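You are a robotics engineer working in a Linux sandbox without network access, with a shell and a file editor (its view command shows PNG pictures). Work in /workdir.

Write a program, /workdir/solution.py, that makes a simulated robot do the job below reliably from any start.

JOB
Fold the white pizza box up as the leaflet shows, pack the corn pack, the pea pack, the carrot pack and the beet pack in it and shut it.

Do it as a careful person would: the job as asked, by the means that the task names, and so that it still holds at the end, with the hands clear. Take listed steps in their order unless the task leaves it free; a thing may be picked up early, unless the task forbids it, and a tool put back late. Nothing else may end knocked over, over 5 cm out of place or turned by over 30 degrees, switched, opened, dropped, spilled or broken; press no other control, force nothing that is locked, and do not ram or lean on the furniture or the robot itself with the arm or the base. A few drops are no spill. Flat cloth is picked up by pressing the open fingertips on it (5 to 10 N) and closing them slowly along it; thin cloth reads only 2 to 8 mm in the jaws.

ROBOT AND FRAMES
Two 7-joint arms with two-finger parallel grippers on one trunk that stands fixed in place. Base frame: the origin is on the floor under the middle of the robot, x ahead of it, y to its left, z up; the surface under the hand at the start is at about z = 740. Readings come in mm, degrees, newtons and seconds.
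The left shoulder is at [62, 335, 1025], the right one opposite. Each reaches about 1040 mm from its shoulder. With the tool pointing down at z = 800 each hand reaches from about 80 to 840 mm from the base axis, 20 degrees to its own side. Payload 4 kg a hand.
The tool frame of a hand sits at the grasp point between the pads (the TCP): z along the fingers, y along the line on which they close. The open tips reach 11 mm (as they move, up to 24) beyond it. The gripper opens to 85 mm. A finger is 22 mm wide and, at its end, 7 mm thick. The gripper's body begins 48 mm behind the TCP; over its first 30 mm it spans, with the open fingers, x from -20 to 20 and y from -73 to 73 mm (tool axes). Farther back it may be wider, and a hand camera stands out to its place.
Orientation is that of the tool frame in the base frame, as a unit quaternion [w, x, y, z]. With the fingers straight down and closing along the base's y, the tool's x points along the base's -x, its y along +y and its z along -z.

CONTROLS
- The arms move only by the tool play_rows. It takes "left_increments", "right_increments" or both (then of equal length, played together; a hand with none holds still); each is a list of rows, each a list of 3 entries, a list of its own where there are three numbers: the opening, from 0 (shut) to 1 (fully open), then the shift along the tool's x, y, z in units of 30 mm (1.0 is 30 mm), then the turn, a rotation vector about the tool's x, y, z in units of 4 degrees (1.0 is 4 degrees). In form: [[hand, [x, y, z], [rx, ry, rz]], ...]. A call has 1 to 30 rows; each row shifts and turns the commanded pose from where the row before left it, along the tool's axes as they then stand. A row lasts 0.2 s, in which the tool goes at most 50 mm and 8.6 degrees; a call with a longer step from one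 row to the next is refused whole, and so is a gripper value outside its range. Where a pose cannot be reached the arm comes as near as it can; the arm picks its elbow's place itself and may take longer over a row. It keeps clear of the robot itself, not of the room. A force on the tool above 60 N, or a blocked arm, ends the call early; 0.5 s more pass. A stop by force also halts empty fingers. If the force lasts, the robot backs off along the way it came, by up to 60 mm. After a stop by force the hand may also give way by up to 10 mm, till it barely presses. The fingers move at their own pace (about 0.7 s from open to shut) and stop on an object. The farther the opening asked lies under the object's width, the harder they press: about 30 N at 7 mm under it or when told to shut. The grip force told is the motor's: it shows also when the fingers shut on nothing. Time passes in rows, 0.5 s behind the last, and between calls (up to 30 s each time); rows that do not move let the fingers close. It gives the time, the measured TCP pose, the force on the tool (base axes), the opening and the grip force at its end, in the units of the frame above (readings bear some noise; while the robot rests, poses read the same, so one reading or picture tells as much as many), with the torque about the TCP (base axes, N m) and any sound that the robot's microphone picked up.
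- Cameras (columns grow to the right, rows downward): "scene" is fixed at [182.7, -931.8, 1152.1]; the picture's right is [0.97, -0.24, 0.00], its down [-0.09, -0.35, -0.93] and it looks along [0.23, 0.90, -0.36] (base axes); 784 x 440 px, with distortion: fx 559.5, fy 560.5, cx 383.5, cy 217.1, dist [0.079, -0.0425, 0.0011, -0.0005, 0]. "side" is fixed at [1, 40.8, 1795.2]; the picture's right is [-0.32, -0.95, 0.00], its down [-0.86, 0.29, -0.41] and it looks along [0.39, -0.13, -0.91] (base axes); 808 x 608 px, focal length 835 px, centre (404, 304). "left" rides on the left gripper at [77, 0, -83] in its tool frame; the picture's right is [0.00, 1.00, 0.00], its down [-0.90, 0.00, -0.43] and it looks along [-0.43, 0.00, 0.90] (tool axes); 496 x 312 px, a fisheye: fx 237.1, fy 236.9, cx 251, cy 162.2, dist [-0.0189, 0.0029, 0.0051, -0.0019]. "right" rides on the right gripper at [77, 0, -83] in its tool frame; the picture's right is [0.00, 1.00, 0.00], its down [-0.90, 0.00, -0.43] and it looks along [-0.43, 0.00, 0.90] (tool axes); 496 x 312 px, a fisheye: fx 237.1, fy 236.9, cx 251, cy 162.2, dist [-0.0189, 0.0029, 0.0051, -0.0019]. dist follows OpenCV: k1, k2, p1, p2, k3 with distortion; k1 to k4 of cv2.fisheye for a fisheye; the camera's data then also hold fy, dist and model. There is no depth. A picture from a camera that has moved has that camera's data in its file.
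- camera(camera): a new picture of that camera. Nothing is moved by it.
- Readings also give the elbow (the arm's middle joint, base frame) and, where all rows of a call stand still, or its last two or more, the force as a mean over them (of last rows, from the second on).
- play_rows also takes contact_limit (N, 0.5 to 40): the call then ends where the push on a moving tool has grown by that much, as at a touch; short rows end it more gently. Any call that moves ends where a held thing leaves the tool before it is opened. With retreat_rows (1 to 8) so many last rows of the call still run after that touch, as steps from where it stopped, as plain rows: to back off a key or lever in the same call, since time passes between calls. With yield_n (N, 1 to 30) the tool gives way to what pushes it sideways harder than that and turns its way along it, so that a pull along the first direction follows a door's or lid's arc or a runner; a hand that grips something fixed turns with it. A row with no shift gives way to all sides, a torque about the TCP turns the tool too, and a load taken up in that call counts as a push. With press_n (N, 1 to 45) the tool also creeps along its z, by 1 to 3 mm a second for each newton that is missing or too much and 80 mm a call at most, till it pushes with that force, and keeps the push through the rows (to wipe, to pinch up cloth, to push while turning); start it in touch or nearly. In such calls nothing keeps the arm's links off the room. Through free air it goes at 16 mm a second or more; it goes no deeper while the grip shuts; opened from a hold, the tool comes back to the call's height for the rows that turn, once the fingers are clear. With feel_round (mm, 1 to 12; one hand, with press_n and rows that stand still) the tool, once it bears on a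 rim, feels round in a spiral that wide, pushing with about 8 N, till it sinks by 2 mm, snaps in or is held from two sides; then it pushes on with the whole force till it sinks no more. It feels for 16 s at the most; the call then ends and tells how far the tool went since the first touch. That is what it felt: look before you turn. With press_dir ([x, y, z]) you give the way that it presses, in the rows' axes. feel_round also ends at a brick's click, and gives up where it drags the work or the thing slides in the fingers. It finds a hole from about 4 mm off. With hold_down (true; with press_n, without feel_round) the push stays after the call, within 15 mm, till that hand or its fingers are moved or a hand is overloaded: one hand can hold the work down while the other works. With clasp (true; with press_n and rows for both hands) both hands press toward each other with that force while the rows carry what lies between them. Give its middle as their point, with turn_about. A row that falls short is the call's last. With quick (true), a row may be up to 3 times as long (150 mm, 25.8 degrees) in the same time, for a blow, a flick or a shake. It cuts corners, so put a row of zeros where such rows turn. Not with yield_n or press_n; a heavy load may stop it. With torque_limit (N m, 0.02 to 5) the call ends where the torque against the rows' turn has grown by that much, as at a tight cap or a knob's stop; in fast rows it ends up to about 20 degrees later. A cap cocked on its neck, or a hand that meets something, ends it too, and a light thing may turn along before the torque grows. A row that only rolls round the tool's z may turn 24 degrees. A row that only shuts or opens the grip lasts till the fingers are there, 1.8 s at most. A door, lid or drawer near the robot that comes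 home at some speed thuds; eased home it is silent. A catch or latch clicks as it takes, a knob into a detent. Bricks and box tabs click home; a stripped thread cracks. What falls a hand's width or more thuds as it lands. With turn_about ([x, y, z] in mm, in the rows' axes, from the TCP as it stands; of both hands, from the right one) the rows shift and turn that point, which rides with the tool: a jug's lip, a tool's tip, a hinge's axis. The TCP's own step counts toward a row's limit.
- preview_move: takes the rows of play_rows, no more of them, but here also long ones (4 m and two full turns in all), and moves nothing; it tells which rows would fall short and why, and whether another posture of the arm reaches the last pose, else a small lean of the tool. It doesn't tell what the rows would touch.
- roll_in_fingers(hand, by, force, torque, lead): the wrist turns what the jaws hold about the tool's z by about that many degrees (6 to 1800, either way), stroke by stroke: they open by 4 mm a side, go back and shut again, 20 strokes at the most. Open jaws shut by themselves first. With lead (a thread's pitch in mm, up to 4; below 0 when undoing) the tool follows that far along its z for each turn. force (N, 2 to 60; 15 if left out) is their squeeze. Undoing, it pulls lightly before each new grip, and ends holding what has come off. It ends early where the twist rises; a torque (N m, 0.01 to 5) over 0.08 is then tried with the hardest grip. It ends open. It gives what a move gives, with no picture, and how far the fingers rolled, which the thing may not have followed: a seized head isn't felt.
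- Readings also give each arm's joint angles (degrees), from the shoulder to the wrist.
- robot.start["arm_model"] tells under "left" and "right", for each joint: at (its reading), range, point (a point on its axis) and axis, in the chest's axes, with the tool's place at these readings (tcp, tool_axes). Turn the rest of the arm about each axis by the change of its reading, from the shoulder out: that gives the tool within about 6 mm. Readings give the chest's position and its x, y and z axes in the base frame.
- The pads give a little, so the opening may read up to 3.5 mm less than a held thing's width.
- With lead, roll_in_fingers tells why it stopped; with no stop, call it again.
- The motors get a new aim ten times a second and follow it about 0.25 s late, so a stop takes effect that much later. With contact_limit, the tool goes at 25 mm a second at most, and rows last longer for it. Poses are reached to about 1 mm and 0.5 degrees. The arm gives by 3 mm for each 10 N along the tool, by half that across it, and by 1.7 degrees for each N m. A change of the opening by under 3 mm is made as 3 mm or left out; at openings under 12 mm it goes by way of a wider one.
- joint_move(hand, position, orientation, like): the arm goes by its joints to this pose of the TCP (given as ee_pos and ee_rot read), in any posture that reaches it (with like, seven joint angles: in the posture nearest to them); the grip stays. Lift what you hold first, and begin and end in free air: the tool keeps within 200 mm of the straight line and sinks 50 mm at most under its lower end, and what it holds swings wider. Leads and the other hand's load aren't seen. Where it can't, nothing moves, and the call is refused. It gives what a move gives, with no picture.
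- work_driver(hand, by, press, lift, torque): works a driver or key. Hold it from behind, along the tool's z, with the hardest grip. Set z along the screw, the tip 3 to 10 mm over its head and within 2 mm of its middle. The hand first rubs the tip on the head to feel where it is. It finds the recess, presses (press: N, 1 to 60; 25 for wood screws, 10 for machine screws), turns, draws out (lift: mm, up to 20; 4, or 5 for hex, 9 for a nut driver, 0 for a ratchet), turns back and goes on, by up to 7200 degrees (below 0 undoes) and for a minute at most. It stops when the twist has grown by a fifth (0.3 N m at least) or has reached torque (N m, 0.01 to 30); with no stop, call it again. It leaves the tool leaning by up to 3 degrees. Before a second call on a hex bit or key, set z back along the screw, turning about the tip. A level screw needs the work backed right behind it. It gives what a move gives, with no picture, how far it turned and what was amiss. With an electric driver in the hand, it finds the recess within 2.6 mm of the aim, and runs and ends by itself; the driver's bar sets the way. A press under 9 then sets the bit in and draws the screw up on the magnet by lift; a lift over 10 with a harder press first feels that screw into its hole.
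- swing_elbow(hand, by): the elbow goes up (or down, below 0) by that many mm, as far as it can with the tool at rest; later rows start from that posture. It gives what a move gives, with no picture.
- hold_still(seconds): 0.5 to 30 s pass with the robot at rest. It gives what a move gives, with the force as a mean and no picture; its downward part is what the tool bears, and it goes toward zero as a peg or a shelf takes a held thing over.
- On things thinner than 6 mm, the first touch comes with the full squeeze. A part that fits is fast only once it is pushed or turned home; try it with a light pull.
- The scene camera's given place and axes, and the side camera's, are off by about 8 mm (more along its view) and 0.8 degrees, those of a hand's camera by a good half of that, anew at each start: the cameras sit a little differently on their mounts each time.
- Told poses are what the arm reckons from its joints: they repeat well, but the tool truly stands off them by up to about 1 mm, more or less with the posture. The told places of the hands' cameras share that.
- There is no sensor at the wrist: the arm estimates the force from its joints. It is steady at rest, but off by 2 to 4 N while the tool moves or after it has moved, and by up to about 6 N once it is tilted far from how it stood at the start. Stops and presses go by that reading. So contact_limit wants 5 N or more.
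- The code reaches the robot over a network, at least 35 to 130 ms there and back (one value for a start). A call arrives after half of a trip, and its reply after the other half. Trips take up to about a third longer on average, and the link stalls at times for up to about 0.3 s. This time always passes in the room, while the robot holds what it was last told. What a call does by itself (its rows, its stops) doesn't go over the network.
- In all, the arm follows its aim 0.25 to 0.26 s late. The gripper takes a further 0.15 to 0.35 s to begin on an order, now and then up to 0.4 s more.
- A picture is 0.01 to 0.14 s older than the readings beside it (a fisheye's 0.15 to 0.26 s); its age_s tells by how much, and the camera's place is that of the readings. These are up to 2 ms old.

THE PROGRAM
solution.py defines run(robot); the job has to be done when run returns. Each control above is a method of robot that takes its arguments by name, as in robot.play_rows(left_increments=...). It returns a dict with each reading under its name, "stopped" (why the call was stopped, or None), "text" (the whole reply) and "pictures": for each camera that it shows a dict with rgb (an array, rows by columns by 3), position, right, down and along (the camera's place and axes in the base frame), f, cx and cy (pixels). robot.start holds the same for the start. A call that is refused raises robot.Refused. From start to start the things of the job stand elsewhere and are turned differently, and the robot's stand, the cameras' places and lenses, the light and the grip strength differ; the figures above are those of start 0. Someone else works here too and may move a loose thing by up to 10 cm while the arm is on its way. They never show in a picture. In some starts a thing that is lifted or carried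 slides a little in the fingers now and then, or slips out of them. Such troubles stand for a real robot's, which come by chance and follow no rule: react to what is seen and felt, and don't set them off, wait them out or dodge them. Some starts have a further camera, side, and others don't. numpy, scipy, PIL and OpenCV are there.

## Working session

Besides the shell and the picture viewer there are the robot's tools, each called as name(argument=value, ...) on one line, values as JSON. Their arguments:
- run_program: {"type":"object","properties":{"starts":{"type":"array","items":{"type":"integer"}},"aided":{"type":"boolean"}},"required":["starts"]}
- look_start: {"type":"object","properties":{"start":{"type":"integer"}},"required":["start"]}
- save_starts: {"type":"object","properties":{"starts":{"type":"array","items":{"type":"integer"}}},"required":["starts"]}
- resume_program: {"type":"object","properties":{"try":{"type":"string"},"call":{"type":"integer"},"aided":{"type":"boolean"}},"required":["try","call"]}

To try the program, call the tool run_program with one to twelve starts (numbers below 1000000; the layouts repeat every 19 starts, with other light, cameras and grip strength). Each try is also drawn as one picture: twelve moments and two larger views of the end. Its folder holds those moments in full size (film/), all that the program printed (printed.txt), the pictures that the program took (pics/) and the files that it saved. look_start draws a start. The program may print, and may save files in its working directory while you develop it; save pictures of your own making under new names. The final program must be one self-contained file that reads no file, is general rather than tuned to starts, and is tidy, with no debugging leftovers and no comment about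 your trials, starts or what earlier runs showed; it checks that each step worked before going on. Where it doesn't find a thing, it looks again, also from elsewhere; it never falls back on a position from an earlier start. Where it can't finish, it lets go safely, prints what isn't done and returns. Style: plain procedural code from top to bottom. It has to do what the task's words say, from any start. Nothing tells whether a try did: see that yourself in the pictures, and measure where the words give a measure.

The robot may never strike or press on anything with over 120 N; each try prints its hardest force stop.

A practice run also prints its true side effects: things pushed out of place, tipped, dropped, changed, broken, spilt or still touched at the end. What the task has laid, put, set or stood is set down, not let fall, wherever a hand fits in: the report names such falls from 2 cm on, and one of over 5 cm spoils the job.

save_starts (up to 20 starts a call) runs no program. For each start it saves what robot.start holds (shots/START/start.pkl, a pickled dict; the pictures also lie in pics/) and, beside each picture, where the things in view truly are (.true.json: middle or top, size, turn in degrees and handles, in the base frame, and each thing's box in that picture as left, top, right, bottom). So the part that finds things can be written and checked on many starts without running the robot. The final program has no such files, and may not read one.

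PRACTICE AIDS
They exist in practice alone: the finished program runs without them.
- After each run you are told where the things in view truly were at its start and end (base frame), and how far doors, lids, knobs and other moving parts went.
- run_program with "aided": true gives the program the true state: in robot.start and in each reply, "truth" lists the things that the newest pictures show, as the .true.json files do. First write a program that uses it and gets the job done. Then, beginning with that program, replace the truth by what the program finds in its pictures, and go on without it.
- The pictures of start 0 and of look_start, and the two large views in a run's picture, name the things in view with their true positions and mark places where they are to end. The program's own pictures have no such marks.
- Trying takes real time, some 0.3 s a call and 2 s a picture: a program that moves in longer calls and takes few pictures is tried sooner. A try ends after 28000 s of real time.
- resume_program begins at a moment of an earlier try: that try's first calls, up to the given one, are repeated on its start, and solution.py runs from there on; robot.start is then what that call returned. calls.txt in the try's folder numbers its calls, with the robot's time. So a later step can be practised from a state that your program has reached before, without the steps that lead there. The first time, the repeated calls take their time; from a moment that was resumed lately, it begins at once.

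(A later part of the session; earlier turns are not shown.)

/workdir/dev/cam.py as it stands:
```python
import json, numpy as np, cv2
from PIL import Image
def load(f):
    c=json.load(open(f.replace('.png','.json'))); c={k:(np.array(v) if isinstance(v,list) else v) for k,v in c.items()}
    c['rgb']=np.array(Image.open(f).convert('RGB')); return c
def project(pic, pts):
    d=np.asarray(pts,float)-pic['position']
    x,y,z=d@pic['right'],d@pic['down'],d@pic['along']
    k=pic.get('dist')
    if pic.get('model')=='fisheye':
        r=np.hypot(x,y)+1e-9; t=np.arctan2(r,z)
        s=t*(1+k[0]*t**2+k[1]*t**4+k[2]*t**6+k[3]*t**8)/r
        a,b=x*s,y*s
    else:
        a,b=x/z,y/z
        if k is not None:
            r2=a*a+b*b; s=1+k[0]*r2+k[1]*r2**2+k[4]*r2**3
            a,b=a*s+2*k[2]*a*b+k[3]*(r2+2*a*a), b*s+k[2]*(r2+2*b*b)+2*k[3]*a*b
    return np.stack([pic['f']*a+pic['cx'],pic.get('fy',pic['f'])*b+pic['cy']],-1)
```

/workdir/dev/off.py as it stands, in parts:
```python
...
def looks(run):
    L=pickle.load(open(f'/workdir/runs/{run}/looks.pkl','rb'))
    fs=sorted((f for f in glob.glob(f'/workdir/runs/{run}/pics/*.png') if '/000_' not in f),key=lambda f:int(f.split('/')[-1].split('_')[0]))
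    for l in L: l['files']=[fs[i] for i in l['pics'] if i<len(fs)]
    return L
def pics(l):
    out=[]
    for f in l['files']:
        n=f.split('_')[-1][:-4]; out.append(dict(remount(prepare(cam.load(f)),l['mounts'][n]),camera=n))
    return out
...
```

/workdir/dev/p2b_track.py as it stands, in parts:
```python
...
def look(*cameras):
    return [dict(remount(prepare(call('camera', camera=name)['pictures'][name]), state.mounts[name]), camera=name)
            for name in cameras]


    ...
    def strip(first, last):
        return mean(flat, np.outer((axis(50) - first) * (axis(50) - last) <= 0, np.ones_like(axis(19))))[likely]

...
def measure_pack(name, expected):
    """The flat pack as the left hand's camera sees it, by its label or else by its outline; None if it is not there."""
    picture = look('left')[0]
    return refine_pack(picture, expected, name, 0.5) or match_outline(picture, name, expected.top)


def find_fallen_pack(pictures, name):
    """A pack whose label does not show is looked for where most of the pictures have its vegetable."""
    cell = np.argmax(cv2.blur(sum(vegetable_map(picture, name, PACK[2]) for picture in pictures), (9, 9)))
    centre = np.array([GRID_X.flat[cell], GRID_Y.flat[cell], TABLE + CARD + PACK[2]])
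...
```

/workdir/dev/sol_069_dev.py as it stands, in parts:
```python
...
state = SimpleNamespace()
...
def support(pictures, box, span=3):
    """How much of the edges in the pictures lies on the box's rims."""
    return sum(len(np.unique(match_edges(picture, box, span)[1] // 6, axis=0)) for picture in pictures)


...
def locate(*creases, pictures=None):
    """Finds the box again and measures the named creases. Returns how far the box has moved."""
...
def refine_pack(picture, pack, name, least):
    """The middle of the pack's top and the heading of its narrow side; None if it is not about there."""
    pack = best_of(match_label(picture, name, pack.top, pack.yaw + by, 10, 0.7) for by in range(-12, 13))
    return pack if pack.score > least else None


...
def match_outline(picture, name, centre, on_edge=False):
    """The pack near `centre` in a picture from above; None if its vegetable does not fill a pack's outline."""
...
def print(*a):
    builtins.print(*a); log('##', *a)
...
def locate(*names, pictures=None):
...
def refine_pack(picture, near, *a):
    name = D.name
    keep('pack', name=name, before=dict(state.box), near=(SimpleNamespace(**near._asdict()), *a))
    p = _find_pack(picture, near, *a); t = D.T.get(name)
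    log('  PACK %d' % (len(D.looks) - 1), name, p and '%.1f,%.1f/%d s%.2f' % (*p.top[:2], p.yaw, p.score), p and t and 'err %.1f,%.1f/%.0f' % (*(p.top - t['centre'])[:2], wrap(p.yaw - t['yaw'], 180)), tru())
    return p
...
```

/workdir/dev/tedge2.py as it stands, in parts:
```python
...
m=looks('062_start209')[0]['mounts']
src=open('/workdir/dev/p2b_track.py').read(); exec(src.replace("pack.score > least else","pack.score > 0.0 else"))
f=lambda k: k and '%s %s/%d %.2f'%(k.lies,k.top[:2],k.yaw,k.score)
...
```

```bash
cd /workdir && sed -n 331,760p dev/p3_steps.py
```

```text
    check_place('back wall')
    if state.box['back wall'] < 15:
        raise Trouble('the back wall has not come up')


def fold_flap():
    """Leaves the flap short of square: its spring against the front wall is what keeps the lid shut."""
    piece = PANELS['flap']
    at = crease_poses(piece.hinge * V - 35 * U, V)
    for count in tries('right', place([-35, 330, 115], tool(-U), 85), 'flap', 45):
        if state.box['flap'] > 25:
            travel({'right': at((piece.length + 7, 10), 15)}, height=105)
        elif not pry('right', at, V, piece.length, 12 + count):
            continue
        go('right', at(polar(29, 62), 20), *[at(polar(33, a), 15) for a in (75, 85, 100)], step=8)
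        call('hold_still', seconds=5)
        go('right', *[at(polar(33, a), 30) for a in (80, 60, 40)], at((45, 70), 20), step=12)


def fold_wings_and_flap():
    hold('right', -15, 280, 45, brace=3)
    fold_up('left', 'near wing', 208, 160, 87)
    hold('left', 25, 178, 45, brace=-3)
    fold_up('right', 'far wing', 255, 160, 87)
    fold_flap()


# ---------------------------------------------------------------- packing and shutting

def over_pack(pack, height, opening):
    """The left hand across a pack's narrow side, with its tips `height` over the pack's underside.

    Close to the shoulder the hand leans outward, as the elbow does not fold far enough to keep it upright.
    """
    outward = (pack.top - LEFT_SHOULDER) * [1, 1, 0]
    lean = max(0, 255 - np.linalg.norm(outward)) / 6
    rotation = tool([*polar(1, wrap(pack.yaw + 90, 180)), 0], outward, lean)
    return Pose(pack.top + (height - PACK[2]) * Z - tip_reach(PACK[0]) * rotation[:, 2], rotation, opening)


def slot_of(name):
    """The pack as it is to lie in the box."""
    return Pack(from_box([*SLOTS[name], CARD + PACK[2]]), state.box['yaw'] + 90)


def gap_to(pack):
    """The way from the box's walls to the middle of the pack; zero for a pack inside them."""
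    offset = pack.top[:2] - [state.box['x'], state.box['y']]
    return offset - np.clip(offset, -86, 86)


def make_room(pack):
    """Slides the box away from a pack that lies too close to its walls for the hand. Tells if it had to."""
    gap = gap_to(pack)
    if not 0 < np.linalg.norm(gap) < 58:
        return False
    x, y = gap - 75 * unit(gap) + [state.box['x'], state.box['y']]
    state.spot = dict(state.spot, x=x, y=y)
    slide_box(np.copysign(56, pack.top[0] - state.box['x']))
    return True


def lay_flat(name, pack):
    """Takes a pack that stands on its edge by its faces, stands it between the rows and tips it into its own."""
    u, v = SLOTS[name]

    def at(ahead, height, opening):
        return place([u, np.sign(v) * ahead - 3, height], tool(-U), opening)

    travel({'left': over_pack(pack, 70, 34)})
    go('left', over_pack(pack, 32, 34), step=5, contact_limit=8)
    grip('left', PACK[2] - 4)
    if abs(width('left') - PACK[2]) > 3:
        raise Trouble(f'the {name} is not between the fingers')
    travel({'left': at(0, 95, PACK[2] - 4)})
    go('left', at(0, 32, PACK[2] - 4), step=5, contact_limit=8)
    grip('left', 34)
    travel({'left': at(-28, 75, 0)}, height=100)
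    go('left', at(-28, 42, 0), at(10, 42, 0), step=4, contact_limit=8)


def approach_pack(name):
    """Brings the left hand over the pack, lying flat and with room round it, and returns it as seen from there."""
    for far, close in ((210, 75), (260, 110), (170, 140), (235, 90), (190, 120)):
        pack = seek_pack(name, far)
        if not pack or make_room(pack):
            continue
        if pack.on_edge:
            lay_flat(name, pack)
            continue
        travel({'left': over_pack(pack, close, 66)}, height=100)
        pack = measure_pack(name, pack)
        if pack:
            return pack
    raise Trouble(f'the {name} is not to be found')


def carry_in(name, pack):
    u, v = SLOTS[name]

    def at(height):
        # In the front row the inner finger first has to get past the pack behind it.
        forward = 4 if v < 0 and height > 15 else 0
        return place([u, v - forward, height], tool(-U), PACK[0])._replace(opening=PACK[0] - 4)

    for opening in (66, 54):
        travel({'left': over_pack(pack, 50, opening)}, height=0)
        go('left', over_pack(pack, 5, opening), step=5, contact_limit=8)
        if not state.reading['stopped']:
            break
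    grip('left', PACK[0] - 4)
    if not -3 < width('left') - PACK[0] < 6:
        grip('left', opening)
        raise Trouble(f'the {name} is not between the fingers')
    for _ in range(4):
        travel({'left': at(75)}, height=95)
        if width('left') < PACK[0] - 3:
            raise Trouble(f'the {name} has slipped out')
        if locate() < 10:
            go('left', at(70), at(18), at(15), at(10.5), step=5, contact_limit=8)
            if measured('left').position[2] < at(20).position[2]:
                break
    else:
        raise Trouble(f'the {name} does not get down to its place')
    grip('left', width('left') + 6)


def slide_home(pack, slot):
    """Slides a pack that lies in the box already to its place, with the shut fingers on its top."""
    start = over_pack(pack, PACK[2] + 3, 0)
    travel({'left': start._replace(position=start.position + 50 * Z)}, height=0)
    go('left', start, step=4, contact_limit=6)
    press('left', 5)
    position, rotation, _ = state.command['left']
    end = Pose(position + slot.top - pack.top, turn(Z, wrap(slot.yaw - pack.yaw, 180)) @ rotation, 0)
    go('left', end, step=3, twist_step=4, rest=2)


def lies_in_place(name):
    (u, v), slot = SLOTS[name], slot_of(name)
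    for beside in (20, 80):
        travel({'left': place([u + beside, v, 110], tool(-U), 85)}, height=0)
        pack = measure_pack(name, slot)
        if pack and np.all(abs(pack.top - slot.top)[:2] < (6, 9)) and abs(wrap(pack.yaw - slot.yaw, 180)) < 8:
            return True
    return False


def put_pack_in(name):
    pack = approach_pack(name)
    if gap_to(pack).any():
        carry_in(name, pack)
    else:
        slide_home(pack, slot_of(name))
    go('left', shifted('left', 65 * Z), step=15)
    if not lies_in_place(name):
        raise Trouble(f'the {name} does not lie in its place')


def check_packs():
    check_place()
    for name in SLOTS:
        if not lies_in_place(name):
            put_pack_in(name)


def shut_lid():
    """The right hand's two fingers bring back wall and lid over, and the left hand tucks the flap in."""
    def lead(v, z, lean):
        return place_finger([0, v, z], tool(-U, -V, lean), 0, V, back=True)

    def fork(v, z, lean, side):
        return place_finger([0, v, z], tool(-U, V, lean), 85, side)

    travel({'left': place([0, -130, 130], tool(-U), 0)})
    swing('left', lead(-125, 130, 40), LEANING)
    travel({'right': place([0, 320, 250], tool(-U), 85)})
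    travel({'left': lead(-15, 110, 40)})
    check_place()
    go('right', place([0, 390, 200], tool(-U), 85))
    go('left', lead(-115, 100, 40), lead(-110, 44, 48))
    go('left', lead(-89, 44, 48), step=10)
    travel({'right': fork(320, 66, 38, -V)}, height=130)
    go('right', *[fork(*under_lid(wall, 0, 145)[1:], 38, -V) for wall in (20, 32, 44, 56)], step=20)
    go('right', fork(120, 66, 38, -V), fork(80, 66, 36, -V), step=12)
    go('right', fork(57, 76, 34, -V), fork(34, 81, 32, -V), fork(88, 38, 31, V), step=10)
    sprung_back = state.box = state.box | {'back wall': 56, 'lid': 50, 'flap': 64}
    go('left', lead(-120, 44, 48), lead(-125, 105, 25), lead(-98, 103, 25), step=20)
    go('left', lead(-88, 93, 25), lead(-78, 88, 25), lead(-66, 88, 25), step=5)
    leans = np.arange(30, 12, -1)
    tuck = zip(np.interp(leans, [13, 18], [-82, -66]), np.interp(leans, [20, 31], [60, 88]))
    play({'left': [lead(v, z, 25) for v, z in tuck], 'right': [fork(88, 38, lean, V) for lean in leans]})
    go('left', lead(-100, 64, 25), lead(-100, 95, 20), lead(-55, 95, 20), step=15)
    go('left', lead(-55, 52, 20), step=6, rest=15, contact_limit=25)
    ajar = measured('left').position[2] > lead(-55, 59, 20).position[2]
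    go('right', fork(110, 45, 15, V), fork(160, 130, 10, V), step=15)
    go('left', lead(-55, 95, 20), lead(-130, 130, 30), step=15)
    state.box = sprung_back | {'back wall': 88, 'lid': 93, 'flap': 87}
    locate('lid', pictures=overview())
    if ajar or state.box['back wall'] + state.box['lid'] < 171:
        state.box = sprung_back
        raise Trouble('the lid does not stay down')


# ---------------------------------------------------------------- the job

def let_go():
    """Sets down a pack that is still held, frees the card and draws both hands back."""
    if PACK[0] - 3 < width('left') and state.command['left'].opening == PACK[0] - 4:
        go('left', shifted('left', (TABLE + 28 - state.command['left'].position[2]) * Z), step=5, contact_limit=6)
    for hand in HANDS:
        if width(hand) > state.command[hand].opening + 1.5:
            grip(hand, min(85, width(hand) + 15))
    for hand in sorted(HANDS, key=lambda hand: -state.command[hand].position[2]):
        position, rotation, opening = state.command[hand]
        back = max(0, TABLE + 200 - position[2])
        go(hand, Pose(position - back * rotation[:, 2], rotation, opening), step=8)


def do_step(work, preferred, afresh):
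    """Does one step. After a mishap it looks at the whole table again and starts that step over."""
    for attempt in range(4):
        try:
            if attempt or afresh or state.box['down'] != 'base':
                let_go()
                pictures = overview()
                locate(pictures=pictures)
                state.spot = choose_spot(pictures, preferred)
                if state.box['down'] != 'base':
                    rock_onto_base()
                slide_box()
            return work()
        except (Trouble, state.robot.Refused) as trouble:
            print('Setback:', trouble)
    raise Trouble('it went wrong again and again')


def run(robot):
    state.robot, state.reading = robot, robot.start
    state.command, state.clicks, state.locked = {}, 0, False
    state.command = {hand: measured(hand) for hand in HANDS}
    blank_spot, tray_spot, lid_spot = (dict(x=x, y=y, yaw=180) for x, y in ((420, -130), (430, -120), (420, -45)))
    state.box = dict.fromkeys(PANELS, 0) | blank_spot | {'down': 'base'}
    steps = [('fold the sides up', fold_sides, blank_spot),
             ('turn the back ears in', fold_back_ears, tray_spot),
             ('turn the front ears in', fold_front_ears, tray_spot),
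             ('fold and lock the front wall', fold_front_wall, tray_spot),
             ('fold the back wall up', partial(raise_back_wall, 0.5), lid_spot),
             ('fold the wings and the flap', fold_wings_and_flap, lid_spot),
             ('stand the lid up', partial(raise_back_wall, 20), lid_spot),
             *[(f'pack the {name}', partial(put_pack_in, name), lid_spot) for name in SLOTS],
             ('make sure that all packs are in', check_packs, lid_spot),
             ('shut the lid', shut_lid, lid_spot)]
    try:
        survey()
        last_spot = None
        while steps:
            _, work, spot = steps[0]
            do_step(work, spot, afresh=spot is not last_spot)
            last_spot = steps.pop(0)[2]
        print('The box is folded, packed and shut.')
    except (Trouble, robot.Refused) as trouble:
        print(f'Giving up: {trouble}. Not done:', ', '.join(step[0] for step in steps))
    try:
        let_go()
    except (Trouble, robot.Refused) as trouble:
        print('The hands are not clear:', trouble)
```

```bash
cd /workdir && cat dev/dbg.py && cat dev/off.py && cat lg ru && ls runs | tail -25
```

```text
# ================= DEV ONLY
import builtins, pickle, sys, time
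np.set_printoptions(suppress=True, precision=1, linewidth=200)
D = SimpleNamespace(T={}, looks=[], npic=0, ncall=0, old={}, last=[], fn='')
SHORT = {'far side': 'left side', 'near side': 'right side', 'far front ear': 'left front ear', 'near front ear': 'right front ear', 'far back ear': 'left back ear', 'near back ear': 'right back ear', 'front wall': 'front wall', 'wall top': 'wall top', 'inner wall': 'inner wall', 'back wall': 'back wall', 'lid': 'lid', 'far wing': 'left lid wing', 'near wing': 'right lid wing', 'flap': 'lid flap'}
AB = {n: ''.join(w[0] for w in n.split()).upper() for n in SHORT} | {'front wall': 'FRW', 'flap': 'FLAP', 'lid': 'LID'}
def to_box(point): return (point - from_box(np.zeros(3))) @ turn(Z, state.box['yaw'])
def log(*a):
    with open('log.txt', 'a') as f: builtins.print(*a, file=f)
def print(*a):
    builtins.print(*a); log('##', *a)
def absorb(r):
    for t in r.get('truth') or []: D.T[t['name'].replace('white pizza box', 'box')] = dict(t, n=D.ncall)
def true_box():
    if 'box' not in D.T: return None
    b = D.T['box']
    return dict(base=0, down='lid' if b.get('tilt', 0) > 15 else 'base', x=b['centre'][0], y=b['centre'][1] + 86.6 * (1 - np.cos(np.radians(b.get('tilt', 0)))), yaw=b['yaw'] % 360, **{n: D.T.get('box ' + t, {}).get('now', 0) for n, t in SHORT.items()})
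def tru():
    b = true_box()
    if not b: return ''
    now = {AB[n]: round(b[n]) for n in SHORT}; now['box'] = '%d,%d/%d/t%d' % (b['x'], b['y'], b['yaw'], D.T['box'].get('tilt', 0))
    for n in SLOTS:
        if n in D.T and 'shut' not in D.fn: now[n[:4]] = '%d,%d,%d/%d/%d' % (*D.T[n]['centre'], D.T[n]['yaw'], D.T[n].get('tilt', 0))
    t = ' '.join('%s=%s' % (k, v) for k, v in now.items() if D.old.get(k, 0) != v); D.old = now
    return t
_call = call
def call(control, **kw):
    if not D.ncall: absorb(state.robot.start)
    D.ncall += 1
    r = _call(control, **kw); absorb(r)
    with open('states.pkl', 'ab') as f: pickle.dump((D.ncall, {k: ({h: tuple(p) for h, p in v.items()} if k == 'command' else v) for k, v in vars(state).items() if k not in ('robot', 'reading')}), f)
    if control == 'camera':
        D.last.append(D.npic); D.npic += 1; return r
    f = sys._getframe(1)
    while f.f_code.co_name in ('play', 'go', 'grip', 'travel', 'swing', 'press'): f = f.f_back
    D.fn = f.f_code.co_name
    fm = lambda v: ','.join('%.0f' % x for x in v)
    s = ''
    for h in HANDS:
        if h + '_increments' in kw or kw.get('hand') == h:
            m = measured(h)
            s += ' %s tip %s F %s w%.1f' % (h[0].upper(), fm(to_box(m.position + m.rotation[:, 2] * tip_reach(width(h)))), fm(force(h)), width(h))
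            if control == 'joint_move': s += ' q ' + fm(r[h + '_joint angles'])
    if r['left_elbow'][1] > 370: s += ' ELBOW %d' % r['left_elbow'][1]
    log('%d %.0fs %s:%d' % (D.ncall, r['clock'], f.f_code.co_name, f.f_lineno - f.f_code.co_firstlineno) + s, tru(), *re.findall('heard:.*', r['text']), ('STOP ' + r['stopped'][:90]) if r.get('stopped') else '', *re.findall('out of reach.*', r['text']))
    return r
def keep(kind, **kw):
    D.looks.append(dict(kind=kind, call=D.ncall, pics=D.last[-3:], truth=true_box(), T={k: v for k, v in D.T.items() if 'pack' in k}, age={n: D.ncall - D.T.get('box ' + t, {}).get('n', 0) for n, t in SHORT.items()}, mounts=dict(state.mounts), locked=state.locked, spot=getattr(state, 'spot', None), **kw))
    pickle.dump(D.looks, open('looks.pkl', 'wb'))
_locate = globals().get('locate'); _find_pack = refine_pack
def locate(*names, pictures=None):
    pictures = pictures or look(*CAMERAS)
    before = dict(state.box); t0 = time.process_time()
    keep('box', names=names, before=before)
    t = true_box()
    if _locate:
        moved = _locate(*names, pictures=pictures)
    else:
        state.box = t; moved = distance(before, t)
    b = D.looks[-1]['after'] = dict(state.box)
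    err = ' err %.1f,%.1f/%.1f ' % (b['x'] - t['x'], b['y'] - t['y'], b['yaw'] - t['yaw']) + ' '.join('%s%+.0f' % (AB[n], b[n] - t[n]) for n in SHORT if abs(b[n] - t[n]) > 4 and D.looks[-1]['age'][n] < 4) if t else ''
    log('  LOOK %d %.1f,%.1f/%.1f moved %.1f' % (len(D.looks) - 1, b['x'], b['y'], b['yaw'], moved), *['%s:%.0f' % (AB[n], b[n]) for n in names], err, 'ONBACK' * (b['down'] == 'lid'), '(%.1fs)' % (time.process_time() - t0), tru())
    return moved
_seek = seek_pack
def seek_pack(name, h):
    D.name = name; p = _seek(name, h)
    if not p or p.on_edge or p.top[0] % 4 == 0: log('  FALLEN', p, tru())
    return p
def refine_pack(picture, near, *a):
    name = D.name
    keep('pack', name=name, before=dict(state.box), near=(SimpleNamespace(**near._asdict()), *a))
    p = _find_pack(picture, near, *a); t = D.T.get(name)
    log('  PACK %d' % (len(D.looks) - 1), name, p and '%.1f,%.1f/%d s%.2f' % (*p.top[:2], p.yaw, p.score), p and t and 'err %.1f,%.1f/%.0f' % (*(p.top - t['centre'])[:2], wrap(p.yaw - t['yaw'], 180)), tru())
    return p
_choose = choose_spot
def choose_spot(*a):
    s = _choose(*a); log('  SPOT', s['x'], s['y'], 'mounts', *state.mounts.values()); return s
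import sys,glob,time,pickle; sys.path.insert(0,'/workdir/dev')
import cam
from PIL import Image
exec(''.join(open('/workdir/dev/%s.py'%f).read() for f in ('p0_head','p1_motion','p2_vision','p2b_track')))
np.set_printoptions(suppress=True,precision=2,linewidth=200)
AB = {n: ''.join(w[0] for w in n.split()).upper() for n in PANELS} | {'front wall': 'FRW', 'flap': 'FLAP', 'lid': 'LID'}
def looks(run):
    L=pickle.load(open(f'/workdir/runs/{run}/looks.pkl','rb'))
    fs=sorted((f for f in glob.glob(f'/workdir/runs/{run}/pics/*.png') if '/000_' not in f),key=lambda f:int(f.split('/')[-1].split('_')[0]))
    for l in L: l['files']=[fs[i] for i in l['pics'] if i<len(fs)]
    return L
def pics(l):
    out=[]
    for f in l['files']:
        n=f.split('_')[-1][:-4]; out.append(dict(remount(prepare(cam.load(f)),l['mounts'][n]),camera=n))
    return out
def draw(p,b=None,crop=True):
    im=p['rgb'].clip(0,255).astype(np.uint8).copy()
    if b:
        for q in project(p,np.vstack(outlines(b))):
            if abs(q).max()<2000: cv2.circle(im,tuple(np.round(q).astype(int)),0,(0,0,255),-1)
    if p['camera']=='scene': im=im[70:382,150:646]
    return im
def save(ims,cols=3):
    while len(ims)%cols: ims.append(0*ims[0])
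    Image.fromarray(np.vstack([np.hstack(ims[i:i+cols]) for i in range(0,len(ims),cols)])).save('/workdir/a.png')
#!/bin/bash
# ./lg START [grep-pattern]  -> log of last run on that start
cd /workdir/runs; grep -E "${2:-.}" $(ls -d *_start$1 | tail -1)/log.txt | cut -c1-200
#!/usr/bin/env python3
import sys,glob,re,collections,math
F=collections.defaultdict(list)
for pre in sys.argv[1:]:
  for f in sorted(glob.glob(f'/workdir/runs/{pre}*/log.txt')):
    L=open(f).read().splitlines(); out=[]; cnt=collections.defaultdict(list); n=f.split('start')[1].split('/')[0]
    for l in L:
        m=re.match(r'  LOOK (\d+) \S+ moved (\S+) ?(\w+:\S+)?',l)
        if m:
            if m[3]: k,v=m[3].split(':'); cnt[k].append(v)
            if float(m[2])>20: out.append('L%s mv%s'%(m[1],m[2]))
        m=re.match(r'  PACK (\d+) (\w+) pack (None|\S+ s(\S+))',l)
        if m and (not m[4] or float(m[4])<0.7): out.append('%s %s'%(m[2],m[4]))
        if 'out of reach' in l: out.append(' '.join(l.split()[:3])+' REACH')
        for h,a in re.findall(r'([LR]) tip \S+ F (\S+)',l): F[l.split()[2]+h].append((round(math.hypot(*map(float,a.split(',')))),n))
    T='\n'.join(L)
    print(n,'drags',T.count('drag:'),'elbow',max(map(int,re.findall(r'ELBOW (\d+)',T)),default=0),'tabcalls',T.count('press_tabs'),'LID',cnt['LID'],*['%s:%s'%(k,','.join(v)) for k,v in cnt.items() if len(v)>2+2*(k=='BW')],'|','; '.join(out))
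print('force outliers:',*['%s %d@%s(med %d)'%(k,*max(v),sorted(v)[len(v)//2][0]) for k,v in F.items() if max(v)[0]>sorted(v)[len(v)*3//4][0]+8])
058_start204
058_start205
058_start206
058_start207
058_start208
058_start209
059_start209
060_start209
061_start209
062_start209
063_start209
064_start209
065_start209
066_start209
067_start209
068_start209
069_start210
069_start211
069_start212
069_start213
069_start214
069_start215
069_start216
069_start217
069_start218
```

```bash
cd /workdir && cat > /tmp/lid.py <<'E'
exec(open('/workdir/dev/off.py').read())
import os
ims=[]
for run in sorted(os.listdir('/workdir/runs')):
    if not run.startswith(('058','069')): continue
    try: L=looks(run)
    except Exception as e: print(run,'x',e); continue
    l=L[-1]
    state.box=dict(l['before']); state.mounts=l['mounts']; state.locked=True
    P=pics(l)
    locate('lid',pictures=P)
    b=state.box
    print(run,l['names'],'BW %.1f LID %.1f FLAP %.1f sum %.1f'%(b['back wall'],b['lid'],b['flap'],b['back wall']+b['lid']),'support',support(P,b), 'down',b['down'])
E
python3 /tmp/lid.py
```

```text
058_start200 ('lid',) BW 85.5 LID 106.2 FLAP 190.6 sum 191.6 support 194 down base
058_start201 ('lid',) BW 86.4 LID 94.3 FLAP 207.0 sum 180.7 support 188 down base
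058_start202 ('lid',) BW 84.4 LID 160.7 FLAP 186.1 sum 245.1 support 167 down base
058_start203 ('lid',) BW 86.9 LID 93.4 FLAP 86.2 sum 180.2 support 183 down base
058_start204 ('lid',) BW 85.2 LID 108.6 FLAP 87.0 sum 193.9 support 197 down base
058_start205 ('lid',) BW 86.2 LID 95.0 FLAP 87.0 sum 181.2 support 167 down base
058_start206 ('lid',) BW 86.6 LID 92.2 FLAP 87.0 sum 178.8 support 186 down base
058_start207 ('lid',) BW 85.4 LID 94.7 FLAP 87.0 sum 180.1 support 194 down base
058_start208 ('lid',) BW 88.4 LID 88.1 FLAP 85.0 sum 176.5 support 181 down base
058_start209 ('lid',) BW 86.6 LID 94.5 FLAP 87.0 sum 181.1 support 183 down base
069_start210 ('lid',) BW 87.7 LID 88.4 FLAP 228.1 sum 176.1 support 194 down base
069_start211 ('lid',) BW 85.2 LID 103.7 FLAP 186.2 sum 188.9 support 186 down base
069_start212 ('lid',) BW 85.0 LID 104.9 FLAP 182.7 sum 190.0 support 209 down base
069_start213 ('lid',) BW 84.6 LID 157.9 FLAP 88.6 sum 242.5 support 180 down base
069_start214 ('lid',) BW 85.5 LID 94.4 FLAP 185.3 sum 180.0 support 191 down base
069_start215 ('lid',) BW 85.4 LID 104.7 FLAP 189.2 sum 190.1 support 193 down base
069_start216 ('lid',) BW 85.6 LID 95.6 FLAP 87.0 sum 181.2 support 173 down base
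069_start217 ('lid',) BW 86.8 LID 93.1 FLAP 92.2 sum 180.0 support 200 down base
069_start218 ('lid',) BW 85.3 LID 106.1 FLAP 178.4 sum 191.4 support 216 down base
```

```bash
cd /workdir && ./lg 213 'PACK|FALLEN' && cat > /tmp/pk.py <<'E'
exec(open('/workdir/dev/off.py').read())
import os
for run in sorted(os.listdir('/workdir/runs')):
    if not run.startswith(('06',)): continue
    try: L=looks(run)
    except Exception as e: continue
    for i,l in enumerate(L):
        if l['kind']!='pack' or len(l['near'])<3 or l['near'][2]!=0.5: continue
        l2=dict(l,files=l['files'][-1:]); p=pics(l2)[0]
        near=l['near'][0]; name=l['near'][1]
        a=refine_pack(p,near,name,0.5)
        if a: continue
        r=match_outline(p,name,near.top)
        b=r and refine_pack(p,r,name,-9)
        print(run,i,name,'near',near.top[:2],near.yaw,'outline',r and (r.top[:2],r.yaw,round(r.score,2)),'label',b and (b.top[:2],b.yaw,round(b.score,2)))
E
python3 /tmp/pk.py
```

```text
  PACK 51 corn pack 409.1,158.8/22 s0.79 None 
  PACK 52 corn pack None None 
  PACK 54 corn pack 383.3,-74.2/274 s0.85 None 
  PACK 55 pea pack None None 
  PACK 56 pea pack 479.5,183.3/17 s0.83 None 
  PACK 57 pea pack 479.3,183.9/17 s0.85 None 
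  PACK 59 pea pack 457.2,-73.5/271 s0.86 None 
  PACK 60 carrot pack 378.1,250.6/15 s0.78 None 
  PACK 61 carrot pack 377.4,250.5/13 s0.83 None 
  PACK 63 carrot pack 387.1,-14.2/269 s0.87 None 
  PACK 64 beet pack 452.1,275.0/20 s0.85 None 
  PACK 65 beet pack 451.9,275.7/19 s0.87 None 
  PACK 67 beet pack 456.3,-13.3/270 s0.82 None 
  PACK 69 beet pack 383.3,-77.6/275 s0.84 None 
  PACK 70 beet pack 457.2,-76.1/270 s0.86 None 
  PACK 71 beet pack 386.8,-14.4/269 s0.88 None 
  PACK 72 beet pack 456.9,-13.3/269 s0.84 None 
069_start211 83 beet pack near [395.7  213.57] 98 outline None label None
069_start213 52 corn pack near [409.05 158.8 ] 22 outline (array([420., 184.]), np.int64(15), np.float64(0.85)) label (array([419.15, 188.17]), np.int64(21), np.float64(0.79))
```

```bash
cd /workdir && python3 - <<'E'
import re
f='dev/p2b_track.py'; s=open(f).read()
old='''    picture = look('left')[0]
    return refine_pack(picture, expected, name, 0.5) or match_outline(picture, name, expected.top)
'''
new='''    picture = look('left')[0]
    pack = refine_pack(picture, expected, name, 0.5)
    if pack:
        return pack
    pack = match_outline(picture, name, expected.top)
    return pack and (refine_pack(picture, pack, name, 0.7) or pack)
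'''
assert old in s; open(f,'w').write(s.replace(old,new))
f='dev/p3_steps.py'; s=open(f).read()
assert "< 171:" in s; open(f,'w').write(s.replace("< 171:","< 165:"))
E
./mk final && python3 - <<'E'
import ast,collections,re
src=open('/workdir/solution.py').read(); t=ast.parse(src)
loads=collections.Counter(n.id for n in ast.walk(t) if isinstance(n,ast.Name) and isinstance(n.ctx,ast.Load))
for n in t.body:
    if isinstance(n,(ast.FunctionDef,ast.ClassDef)) and not loads[n.name]: print('unused def',n.name)
    if isinstance(n,ast.Assign):
        for x in ast.walk(n.targets[0]):
            if isinstance(x,ast.Name) and not loads[x.id]: print('unused const',x.id)
    if isinstance(n,(ast.Import,ast.ImportFrom)):
        for a in n.names:
            if not loads[(a.asname or a.name)]: print('unused import',a.name)
import builtins
glob={n.name for n in t.body if isinstance(n,(ast.FunctionDef,ast.ClassDef))}|{x.id for n in t.body if isinstance(n,ast.Assign) for x in ast.walk(n.targets[0]) if isinstance(x,ast.Name)}|{(a.asname or a.name) for n in t.body if isinstance(n,(ast.Import,ast.ImportFrom)) for a in n.names}|set(dir(builtins))
for f in t.body:
    if isinstance(f,ast.FunctionDef):
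        ld={n.id for n in ast.walk(f) if isinstance(n,ast.Name) and isinstance(n.ctx,ast.Load)}
        st={n.id for n in ast.walk(f) if isinstance(n,ast.Name) and isinstance(n.ctx,ast.Store)}|{a.arg for a in ast.walk(f) if isinstance(a,ast.arg)}|{n.name for n in ast.walk(f) if isinstance(n,ast.FunctionDef) and n is not f}
        if st-ld-{'_'}: print('unused local',f.name,st-ld-{'_'})
        if ld-st-glob: print('undefined',f.name,ld-st-glob)
print('longest line',max(map(len,src.splitlines())))
print([l for l in src.splitlines() if re.search(r'\b(open\(|pickle|truth|debug|trial run|start \d|run \d)',l)])
print([l.strip() for l in src.splitlines() if 'print(' in l])
E
cp solution.py dev/sol_final_a.py
```

```text
1262 solution.py
unused def run
undefined do_step {'trouble'}
undefined run {'trouble'}
longest line 120
[]
["print('Setback:', trouble)", "print('The box is folded, packed and shut.')", "print(f'Giving up: {trouble}. Not done:', ', '.join(step[0] for step in steps))", "print('The hands are not clear:', trouble)"]
```

run_program(starts=[219,220,221,222,223,224,225,226,227,228,229,230], aided=false)

```text
start 219: the program ran to its end; ended at 978 s after 568 calls; force stops 0; side effects: none; picture: runs/070_start219/film.png
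truly, at the start (base frame, mm): white pizza box middle [355.0, -150.0, 741.0], turned -177.0 degrees; corn pack middle [320.0, 143.0, 753.0], turned -2.0 degrees; white pizza box inside top [355.0, -152.0, 743.0], turned -177.0 degrees; pea pack middle [398.0, 136.0, 753.0], turned -7.0 degrees; carrot pack middle [329.0, 238.0, 753.0], turned -9.0 degrees; beet pack middle [407.0, 231.0, 753.0], turned -3.0 degrees; pack tray middle [363.0, 187.0, 745.0], turned -5.0 degrees; white pizza box left side middle [462.0, -145.0, 741.0], turned to -0.0 degrees (shut 90.0, open 0.0); white pizza box left front ear middle [456.0, -32.0, 741.0], turned to -0.0 degrees (shut 90.0, open 0.0); white pizza box front wall middle [349.0, -39.0, 741.0], turned to -0.0 degrees (shut 90.0, open 0.0); white pizza box wall top middle [348.0, -10.0, 741.0], turned to -0.0 degrees (shut 90.0, open 0.0); white pizza box inner wall middle [347.0, 18.0, 741.0], turned to -0.0 degrees (shut 90.0, open 0.0); white pizza box left back ear middle [467.0, -256.0, 741.0], turned to 0.0 degrees (shut 90.0, open 0.0); box folding leaflet middle [694.0, -229.0, 873.0], turned -84.0 degrees; white pizza box back wall middle [361.0, -262.0, 741.0], turned to -0.0 degrees (shut 90.0, open 0.0); white pizza box right side middle [249.0, -156.0, 741.0], turned to -0.0 degrees (shut 90.0, open 0.0)
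truly, at the end (base frame, mm): white pizza box middle [425.0, -79.0, 741.0], turned -180.0 degrees; corn pack middle [393.0, -112.0, 752.0], turned -90.0 degrees; white pizza box inside top [425.0, -80.0, 743.0], turned -180.0 degrees; pea pack middle [465.0, -111.0, 752.0], turned -89.0 degrees; carrot pack middle [395.0, -48.0, 752.0], turned 91.0 degrees; beet pack middle [460.0, -48.0, 752.0], turned -90.0 degrees; white pizza box wall top middle [425.0, 5.0, 792.0], turned to 86.0 degrees (shut 90.0, open 0.0); white pizza box lid middle [425.0, -86.0, 789.0], turned to 94.1 degrees (shut 90.0, open 0.0); white pizza box inner wall middle [425.0, 1.0, 767.0], turned to 93.2 degrees (shut 90.0, open 0.0); white pizza box front wall middle [425.0, 8.0, 767.0], turned to 89.4 degrees (shut 90.0, open 0.0); white pizza box lid flap middle [425.0, -3.0, 766.0], turned to 85.6 degrees (shut 90.0, open 0.0); white pizza box right front ear middle [372.0, 5.0, 767.0], turned to 89.6 degrees (shut 90.0, open 0.0); white pizza box left front ear middle [477.0, 5.0, 767.0], turned to 89.6 degrees (shut 90.0, open 0.0); white pizza box right lid wing middle [350.0, -83.0, 770.0], turned to 95.2 degrees (shut 90.0, open 0.0); white pizza box right side middle [343.0, -79.0, 767.0], turned to 89.7 degrees (shut 90.0, open 0.0); white pizza box left lid wing middle [500.0, -83.0, 770.0], turned to 95.6 degrees (shut 90.0, open 0.0)
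truly, parts that move: white pizza box left side turns from 90 (shut) to 0 (open) degrees: -0 at the start, -0 to 142.3 on the way, 89.7 at the end; white pizza box left front ear turns from 90 (shut) to 0 (open) degrees: -0 at the start, -17.1 to 156.6 on the way, 89.6 at the end; white pizza box front wall turns from 90 (shut) to 0 (open) degrees: -0 at the start, -0 to 91.3 on the way, 89.4 at the end; white pizza box wall top turns from 90 (shut) to 0 (open) degrees: -0 at the start, -0 to 94.9 on the way, 86 at the end; white pizza box inner wall turns from 90 (shut) to 0 (open) degrees: -0 at the start, -0 to 120.2 on the way, 93.2 at the end; white pizza box left back ear turns from 90 (shut) to 0 (open) degrees: 0 at the start, -17.1 to 157.3 on the way, 89.4 at the end; white pizza box back wall turns from 90 (shut) to 0 (open) degrees: -0 at the start, -0.6 to 90.6 on the way, 87.6 at the end; white pizza box right side turns from 90 (shut) to 0 (open) degrees: -0 at the start, -0 to 141.1 on the way, 89.7 at the end
Setback: the pea pack has slipped out
The box is folded, packed and shut.

start 220: the program ran to its end; ended at 1013 s after 606 calls; force stops 0; side effects: none; picture: runs/070_start220/film.png
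truly, at the start (base frame, mm): white pizza box middle [415.0, -205.0, 741.0], turned 161.0 degrees; corn pack middle [314.0, 223.0, 753.0], turned -106.0 degrees; white pizza box inside top [414.0, -207.0, 743.0], turned 161.0 degrees; pea pack middle [289.0, 149.0, 753.0], turned -111.0 degrees; carrot pack middle [405.0, 193.0, 753.0], turned -113.0 degrees; beet pack middle [380.0, 119.0, 753.0], turned -107.0 degrees; pack tray middle [347.0, 171.0, 745.0], turned -109.0 degrees; white pizza box front wall middle [451.0, -99.0, 741.0], turned to -0.0 degrees (shut 90.0, open 0.0); white pizza box wall top middle [460.0, -73.0, 741.0], turned to -0.0 degrees (shut 90.0, open 0.0); white pizza box left side middle [516.0, -240.0, 741.0], turned to -0.0 degrees (shut 90.0, open 0.0); white pizza box right side middle [314.0, -171.0, 741.0], turned to -0.0 degrees (shut 90.0, open 0.0); white pizza box inner wall middle [469.0, -46.0, 741.0], turned to 0.0 degrees (shut 90.0, open 0.0); white pizza box left front ear middle [552.0, -133.0, 741.0], turned to -0.0 degrees (shut 90.0, open 0.0); white pizza box right front ear middle [350.0, -64.0, 741.0], turned to -0.0 degrees (shut 90.0, open 0.0); box folding leaflet middle [686.0, -164.0, 873.0], turned -96.0 degrees; white pizza box back wall middle [379.0, -311.0, 741.0], turned to -0.0 degrees (shut 90.0, open 0.0)
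truly, at the end (base frame, mm): white pizza box middle [424.0, -40.0, 741.0], turned 180.0 degrees; white pizza box inside top [424.0, -42.0, 743.0], turned 180.0 degrees; carrot pack middle [392.0, -11.0, 752.0], turned -90.0 degrees; beet pack middle [460.0, -12.0, 752.0], turned -90.0 degrees; white pizza box wall top middle [425.0, 43.0, 792.0], turned to 89.2 degrees (shut 90.0, open 0.0); white pizza box lid middle [424.0, -47.0, 789.0], turned to 94.0 degrees (shut 90.0, open 0.0); white pizza box inner wall middle [425.0, 39.0, 767.0], turned to 89.9 degrees (shut 90.0, open 0.0); white pizza box front wall middle [425.0, 46.0, 767.0], turned to 89.4 degrees (shut 90.0, open 0.0); white pizza box lid flap middle [425.0, 35.0, 766.0], turned to 85.7 degrees (shut 90.0, open 0.0); white pizza box right front ear middle [372.0, 43.0, 767.0], turned to 89.6 degrees (shut 90.0, open 0.0); white pizza box left front ear middle [477.0, 43.0, 767.0], turned to 89.6 degrees (shut 90.0, open 0.0); white pizza box right lid wing middle [349.0, -44.0, 770.0], turned to 94.1 degrees (shut 90.0, open 0.0); white pizza box right side middle [343.0, -40.0, 767.0], turned to 89.7 degrees (shut 90.0, open 0.0); white pizza box left lid wing middle [500.0, -45.0, 770.0], turned to 94.1 degrees (shut 90.0, open 0.0); white pizza box left side middle [506.0, -41.0, 767.0], turned to 89.7 degrees (shut 90.0, open 0.0); white pizza box back wall middle [424.0, -128.0, 767.0], turned to 87.6 degrees (shut 90.0, open 0.0)
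truly, parts that move: white pizza box front wall turns from 90 (shut) to 0 (open) degrees: -0 at the start, -0 to 91.9 on the way, 89.4 at the end; white pizza box wall top turns from 90 (shut) to 0 (open) degrees: -0 at the start, -0 to 95.3 on the way, 89.2 at the end; white pizza box left side turns from 90 (shut) to 0 (open) degrees: -0 at the start, -0 to 141.5 on the way, 89.7 at the end; white pizza box right side turns from 90 (shut) to 0 (open) degrees: -0 at the start, -0 to 141 on the way, 89.7 at the end; white pizza box inner wall turns from 90 (shut) to 0 (open) degrees: 0 at the start, 0 to 121.2 on the way, 89.9 at the end; white pizza box left front ear turns from 90 (shut) to 0 (open) degrees: -0 at the start, -14.4 to 155.9 on the way, 89.6 at the end; white pizza box right front ear turns from 90 (shut) to 0 (open) degrees: -0 at the start, -13.4 to 156.5 on the way, 89.6 at the end; white pizza box back wall turns from 90 (shut) to 0 (open) degrees: -0 at the start, -1.2 to 90.6 on the way, 87.6 at the end
The box is folded, packed and shut.

start 221: the program ran to its end; ended at 924 s after 564 calls; force stops 0; side effects: none; picture: runs/070_start221/film.png
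truly, at the start (base frame, mm): white pizza box middle [334.0, -168.0, 741.0], turned -173.0 degrees; corn pack middle [443.0, 222.0, 753.0], turned 154.0 degrees; white pizza box inside top [334.0, -170.0, 743.0], turned -173.0 degrees; pea pack middle [375.0, 259.0, 753.0], turned 149.0 degrees; carrot pack middle [397.0, 137.0, 753.0], turned 147.0 degrees; beet pack middle [329.0, 175.0, 753.0], turned 153.0 degrees; pack tray middle [386.0, 198.0, 745.0], turned 151.0 degrees; white pizza box left side middle [440.0, -156.0, 741.0], turned to -0.0 degrees (shut 90.0, open 0.0); white pizza box left front ear middle [427.0, -44.0, 741.0], turned to -0.0 degrees (shut 90.0, open 0.0); white pizza box front wall middle [321.0, -57.0, 741.0], turned to -0.0 degrees (shut 90.0, open 0.0); white pizza box left back ear middle [452.0, -267.0, 741.0], turned to 0.0 degrees (shut 90.0, open 0.0); white pizza box wall top middle [318.0, -29.0, 741.0], turned to -0.0 degrees (shut 90.0, open 0.0); white pizza box inner wall middle [314.0, -1.0, 741.0], turned to 0.0 degrees (shut 90.0, open 0.0); white pizza box back wall middle [346.0, -279.0, 741.0], turned to -0.0 degrees (shut 90.0, open 0.0); box folding leaflet middle [729.0, -208.0, 873.0], turned -89.0 degrees; white pizza box right side middle [228.0, -180.0, 741.0], turned to -0.0 degrees (shut 90.0, open 0.0)
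truly, at the end (base frame, mm): white pizza box middle [424.0, -43.0, 741.0], turned -179.0 degrees; corn pack middle [390.0, -78.0, 752.0], turned 92.0 degrees; white pizza box inside top [424.0, -45.0, 743.0], turned -179.0 degrees; pea pack middle [458.0, -75.0, 752.0], turned 92.0 degrees; carrot pack middle [389.0, -14.0, 752.0], turned 91.0 degrees; beet pack middle [456.0, -12.0, 752.0], turned 92.0 degrees; white pizza box wall top middle [422.0, 41.0, 792.0], turned to 90.0 degrees (shut 90.0, open 0.0); white pizza box lid middle [424.0, -50.0, 789.0], turned to 94.1 degrees (shut 90.0, open 0.0); white pizza box inner wall middle [422.0, 37.0, 767.0], turned to 89.2 degrees (shut 90.0, open 0.0); white pizza box front wall middle [422.0, 44.0, 767.0], turned to 89.4 degrees (shut 90.0, open 0.0); white pizza box lid flap middle [422.0, 32.0, 766.0], turned to 85.7 degrees (shut 90.0, open 0.0); white pizza box right front ear middle [370.0, 39.0, 767.0], turned to 89.6 degrees (shut 90.0, open 0.0); white pizza box left front ear middle [474.0, 42.0, 767.0], turned to 89.6 degrees (shut 90.0, open 0.0); white pizza box right lid wing middle [349.0, -49.0, 770.0], turned to 96.1 degrees (shut 90.0, open 0.0); white pizza box right side middle [342.0, -45.0, 767.0], turned to 89.7 degrees (shut 90.0, open 0.0); white pizza box left lid wing middle [499.0, -45.0, 770.0], turned to 96.8 degrees (shut 90.0, open 0.0)
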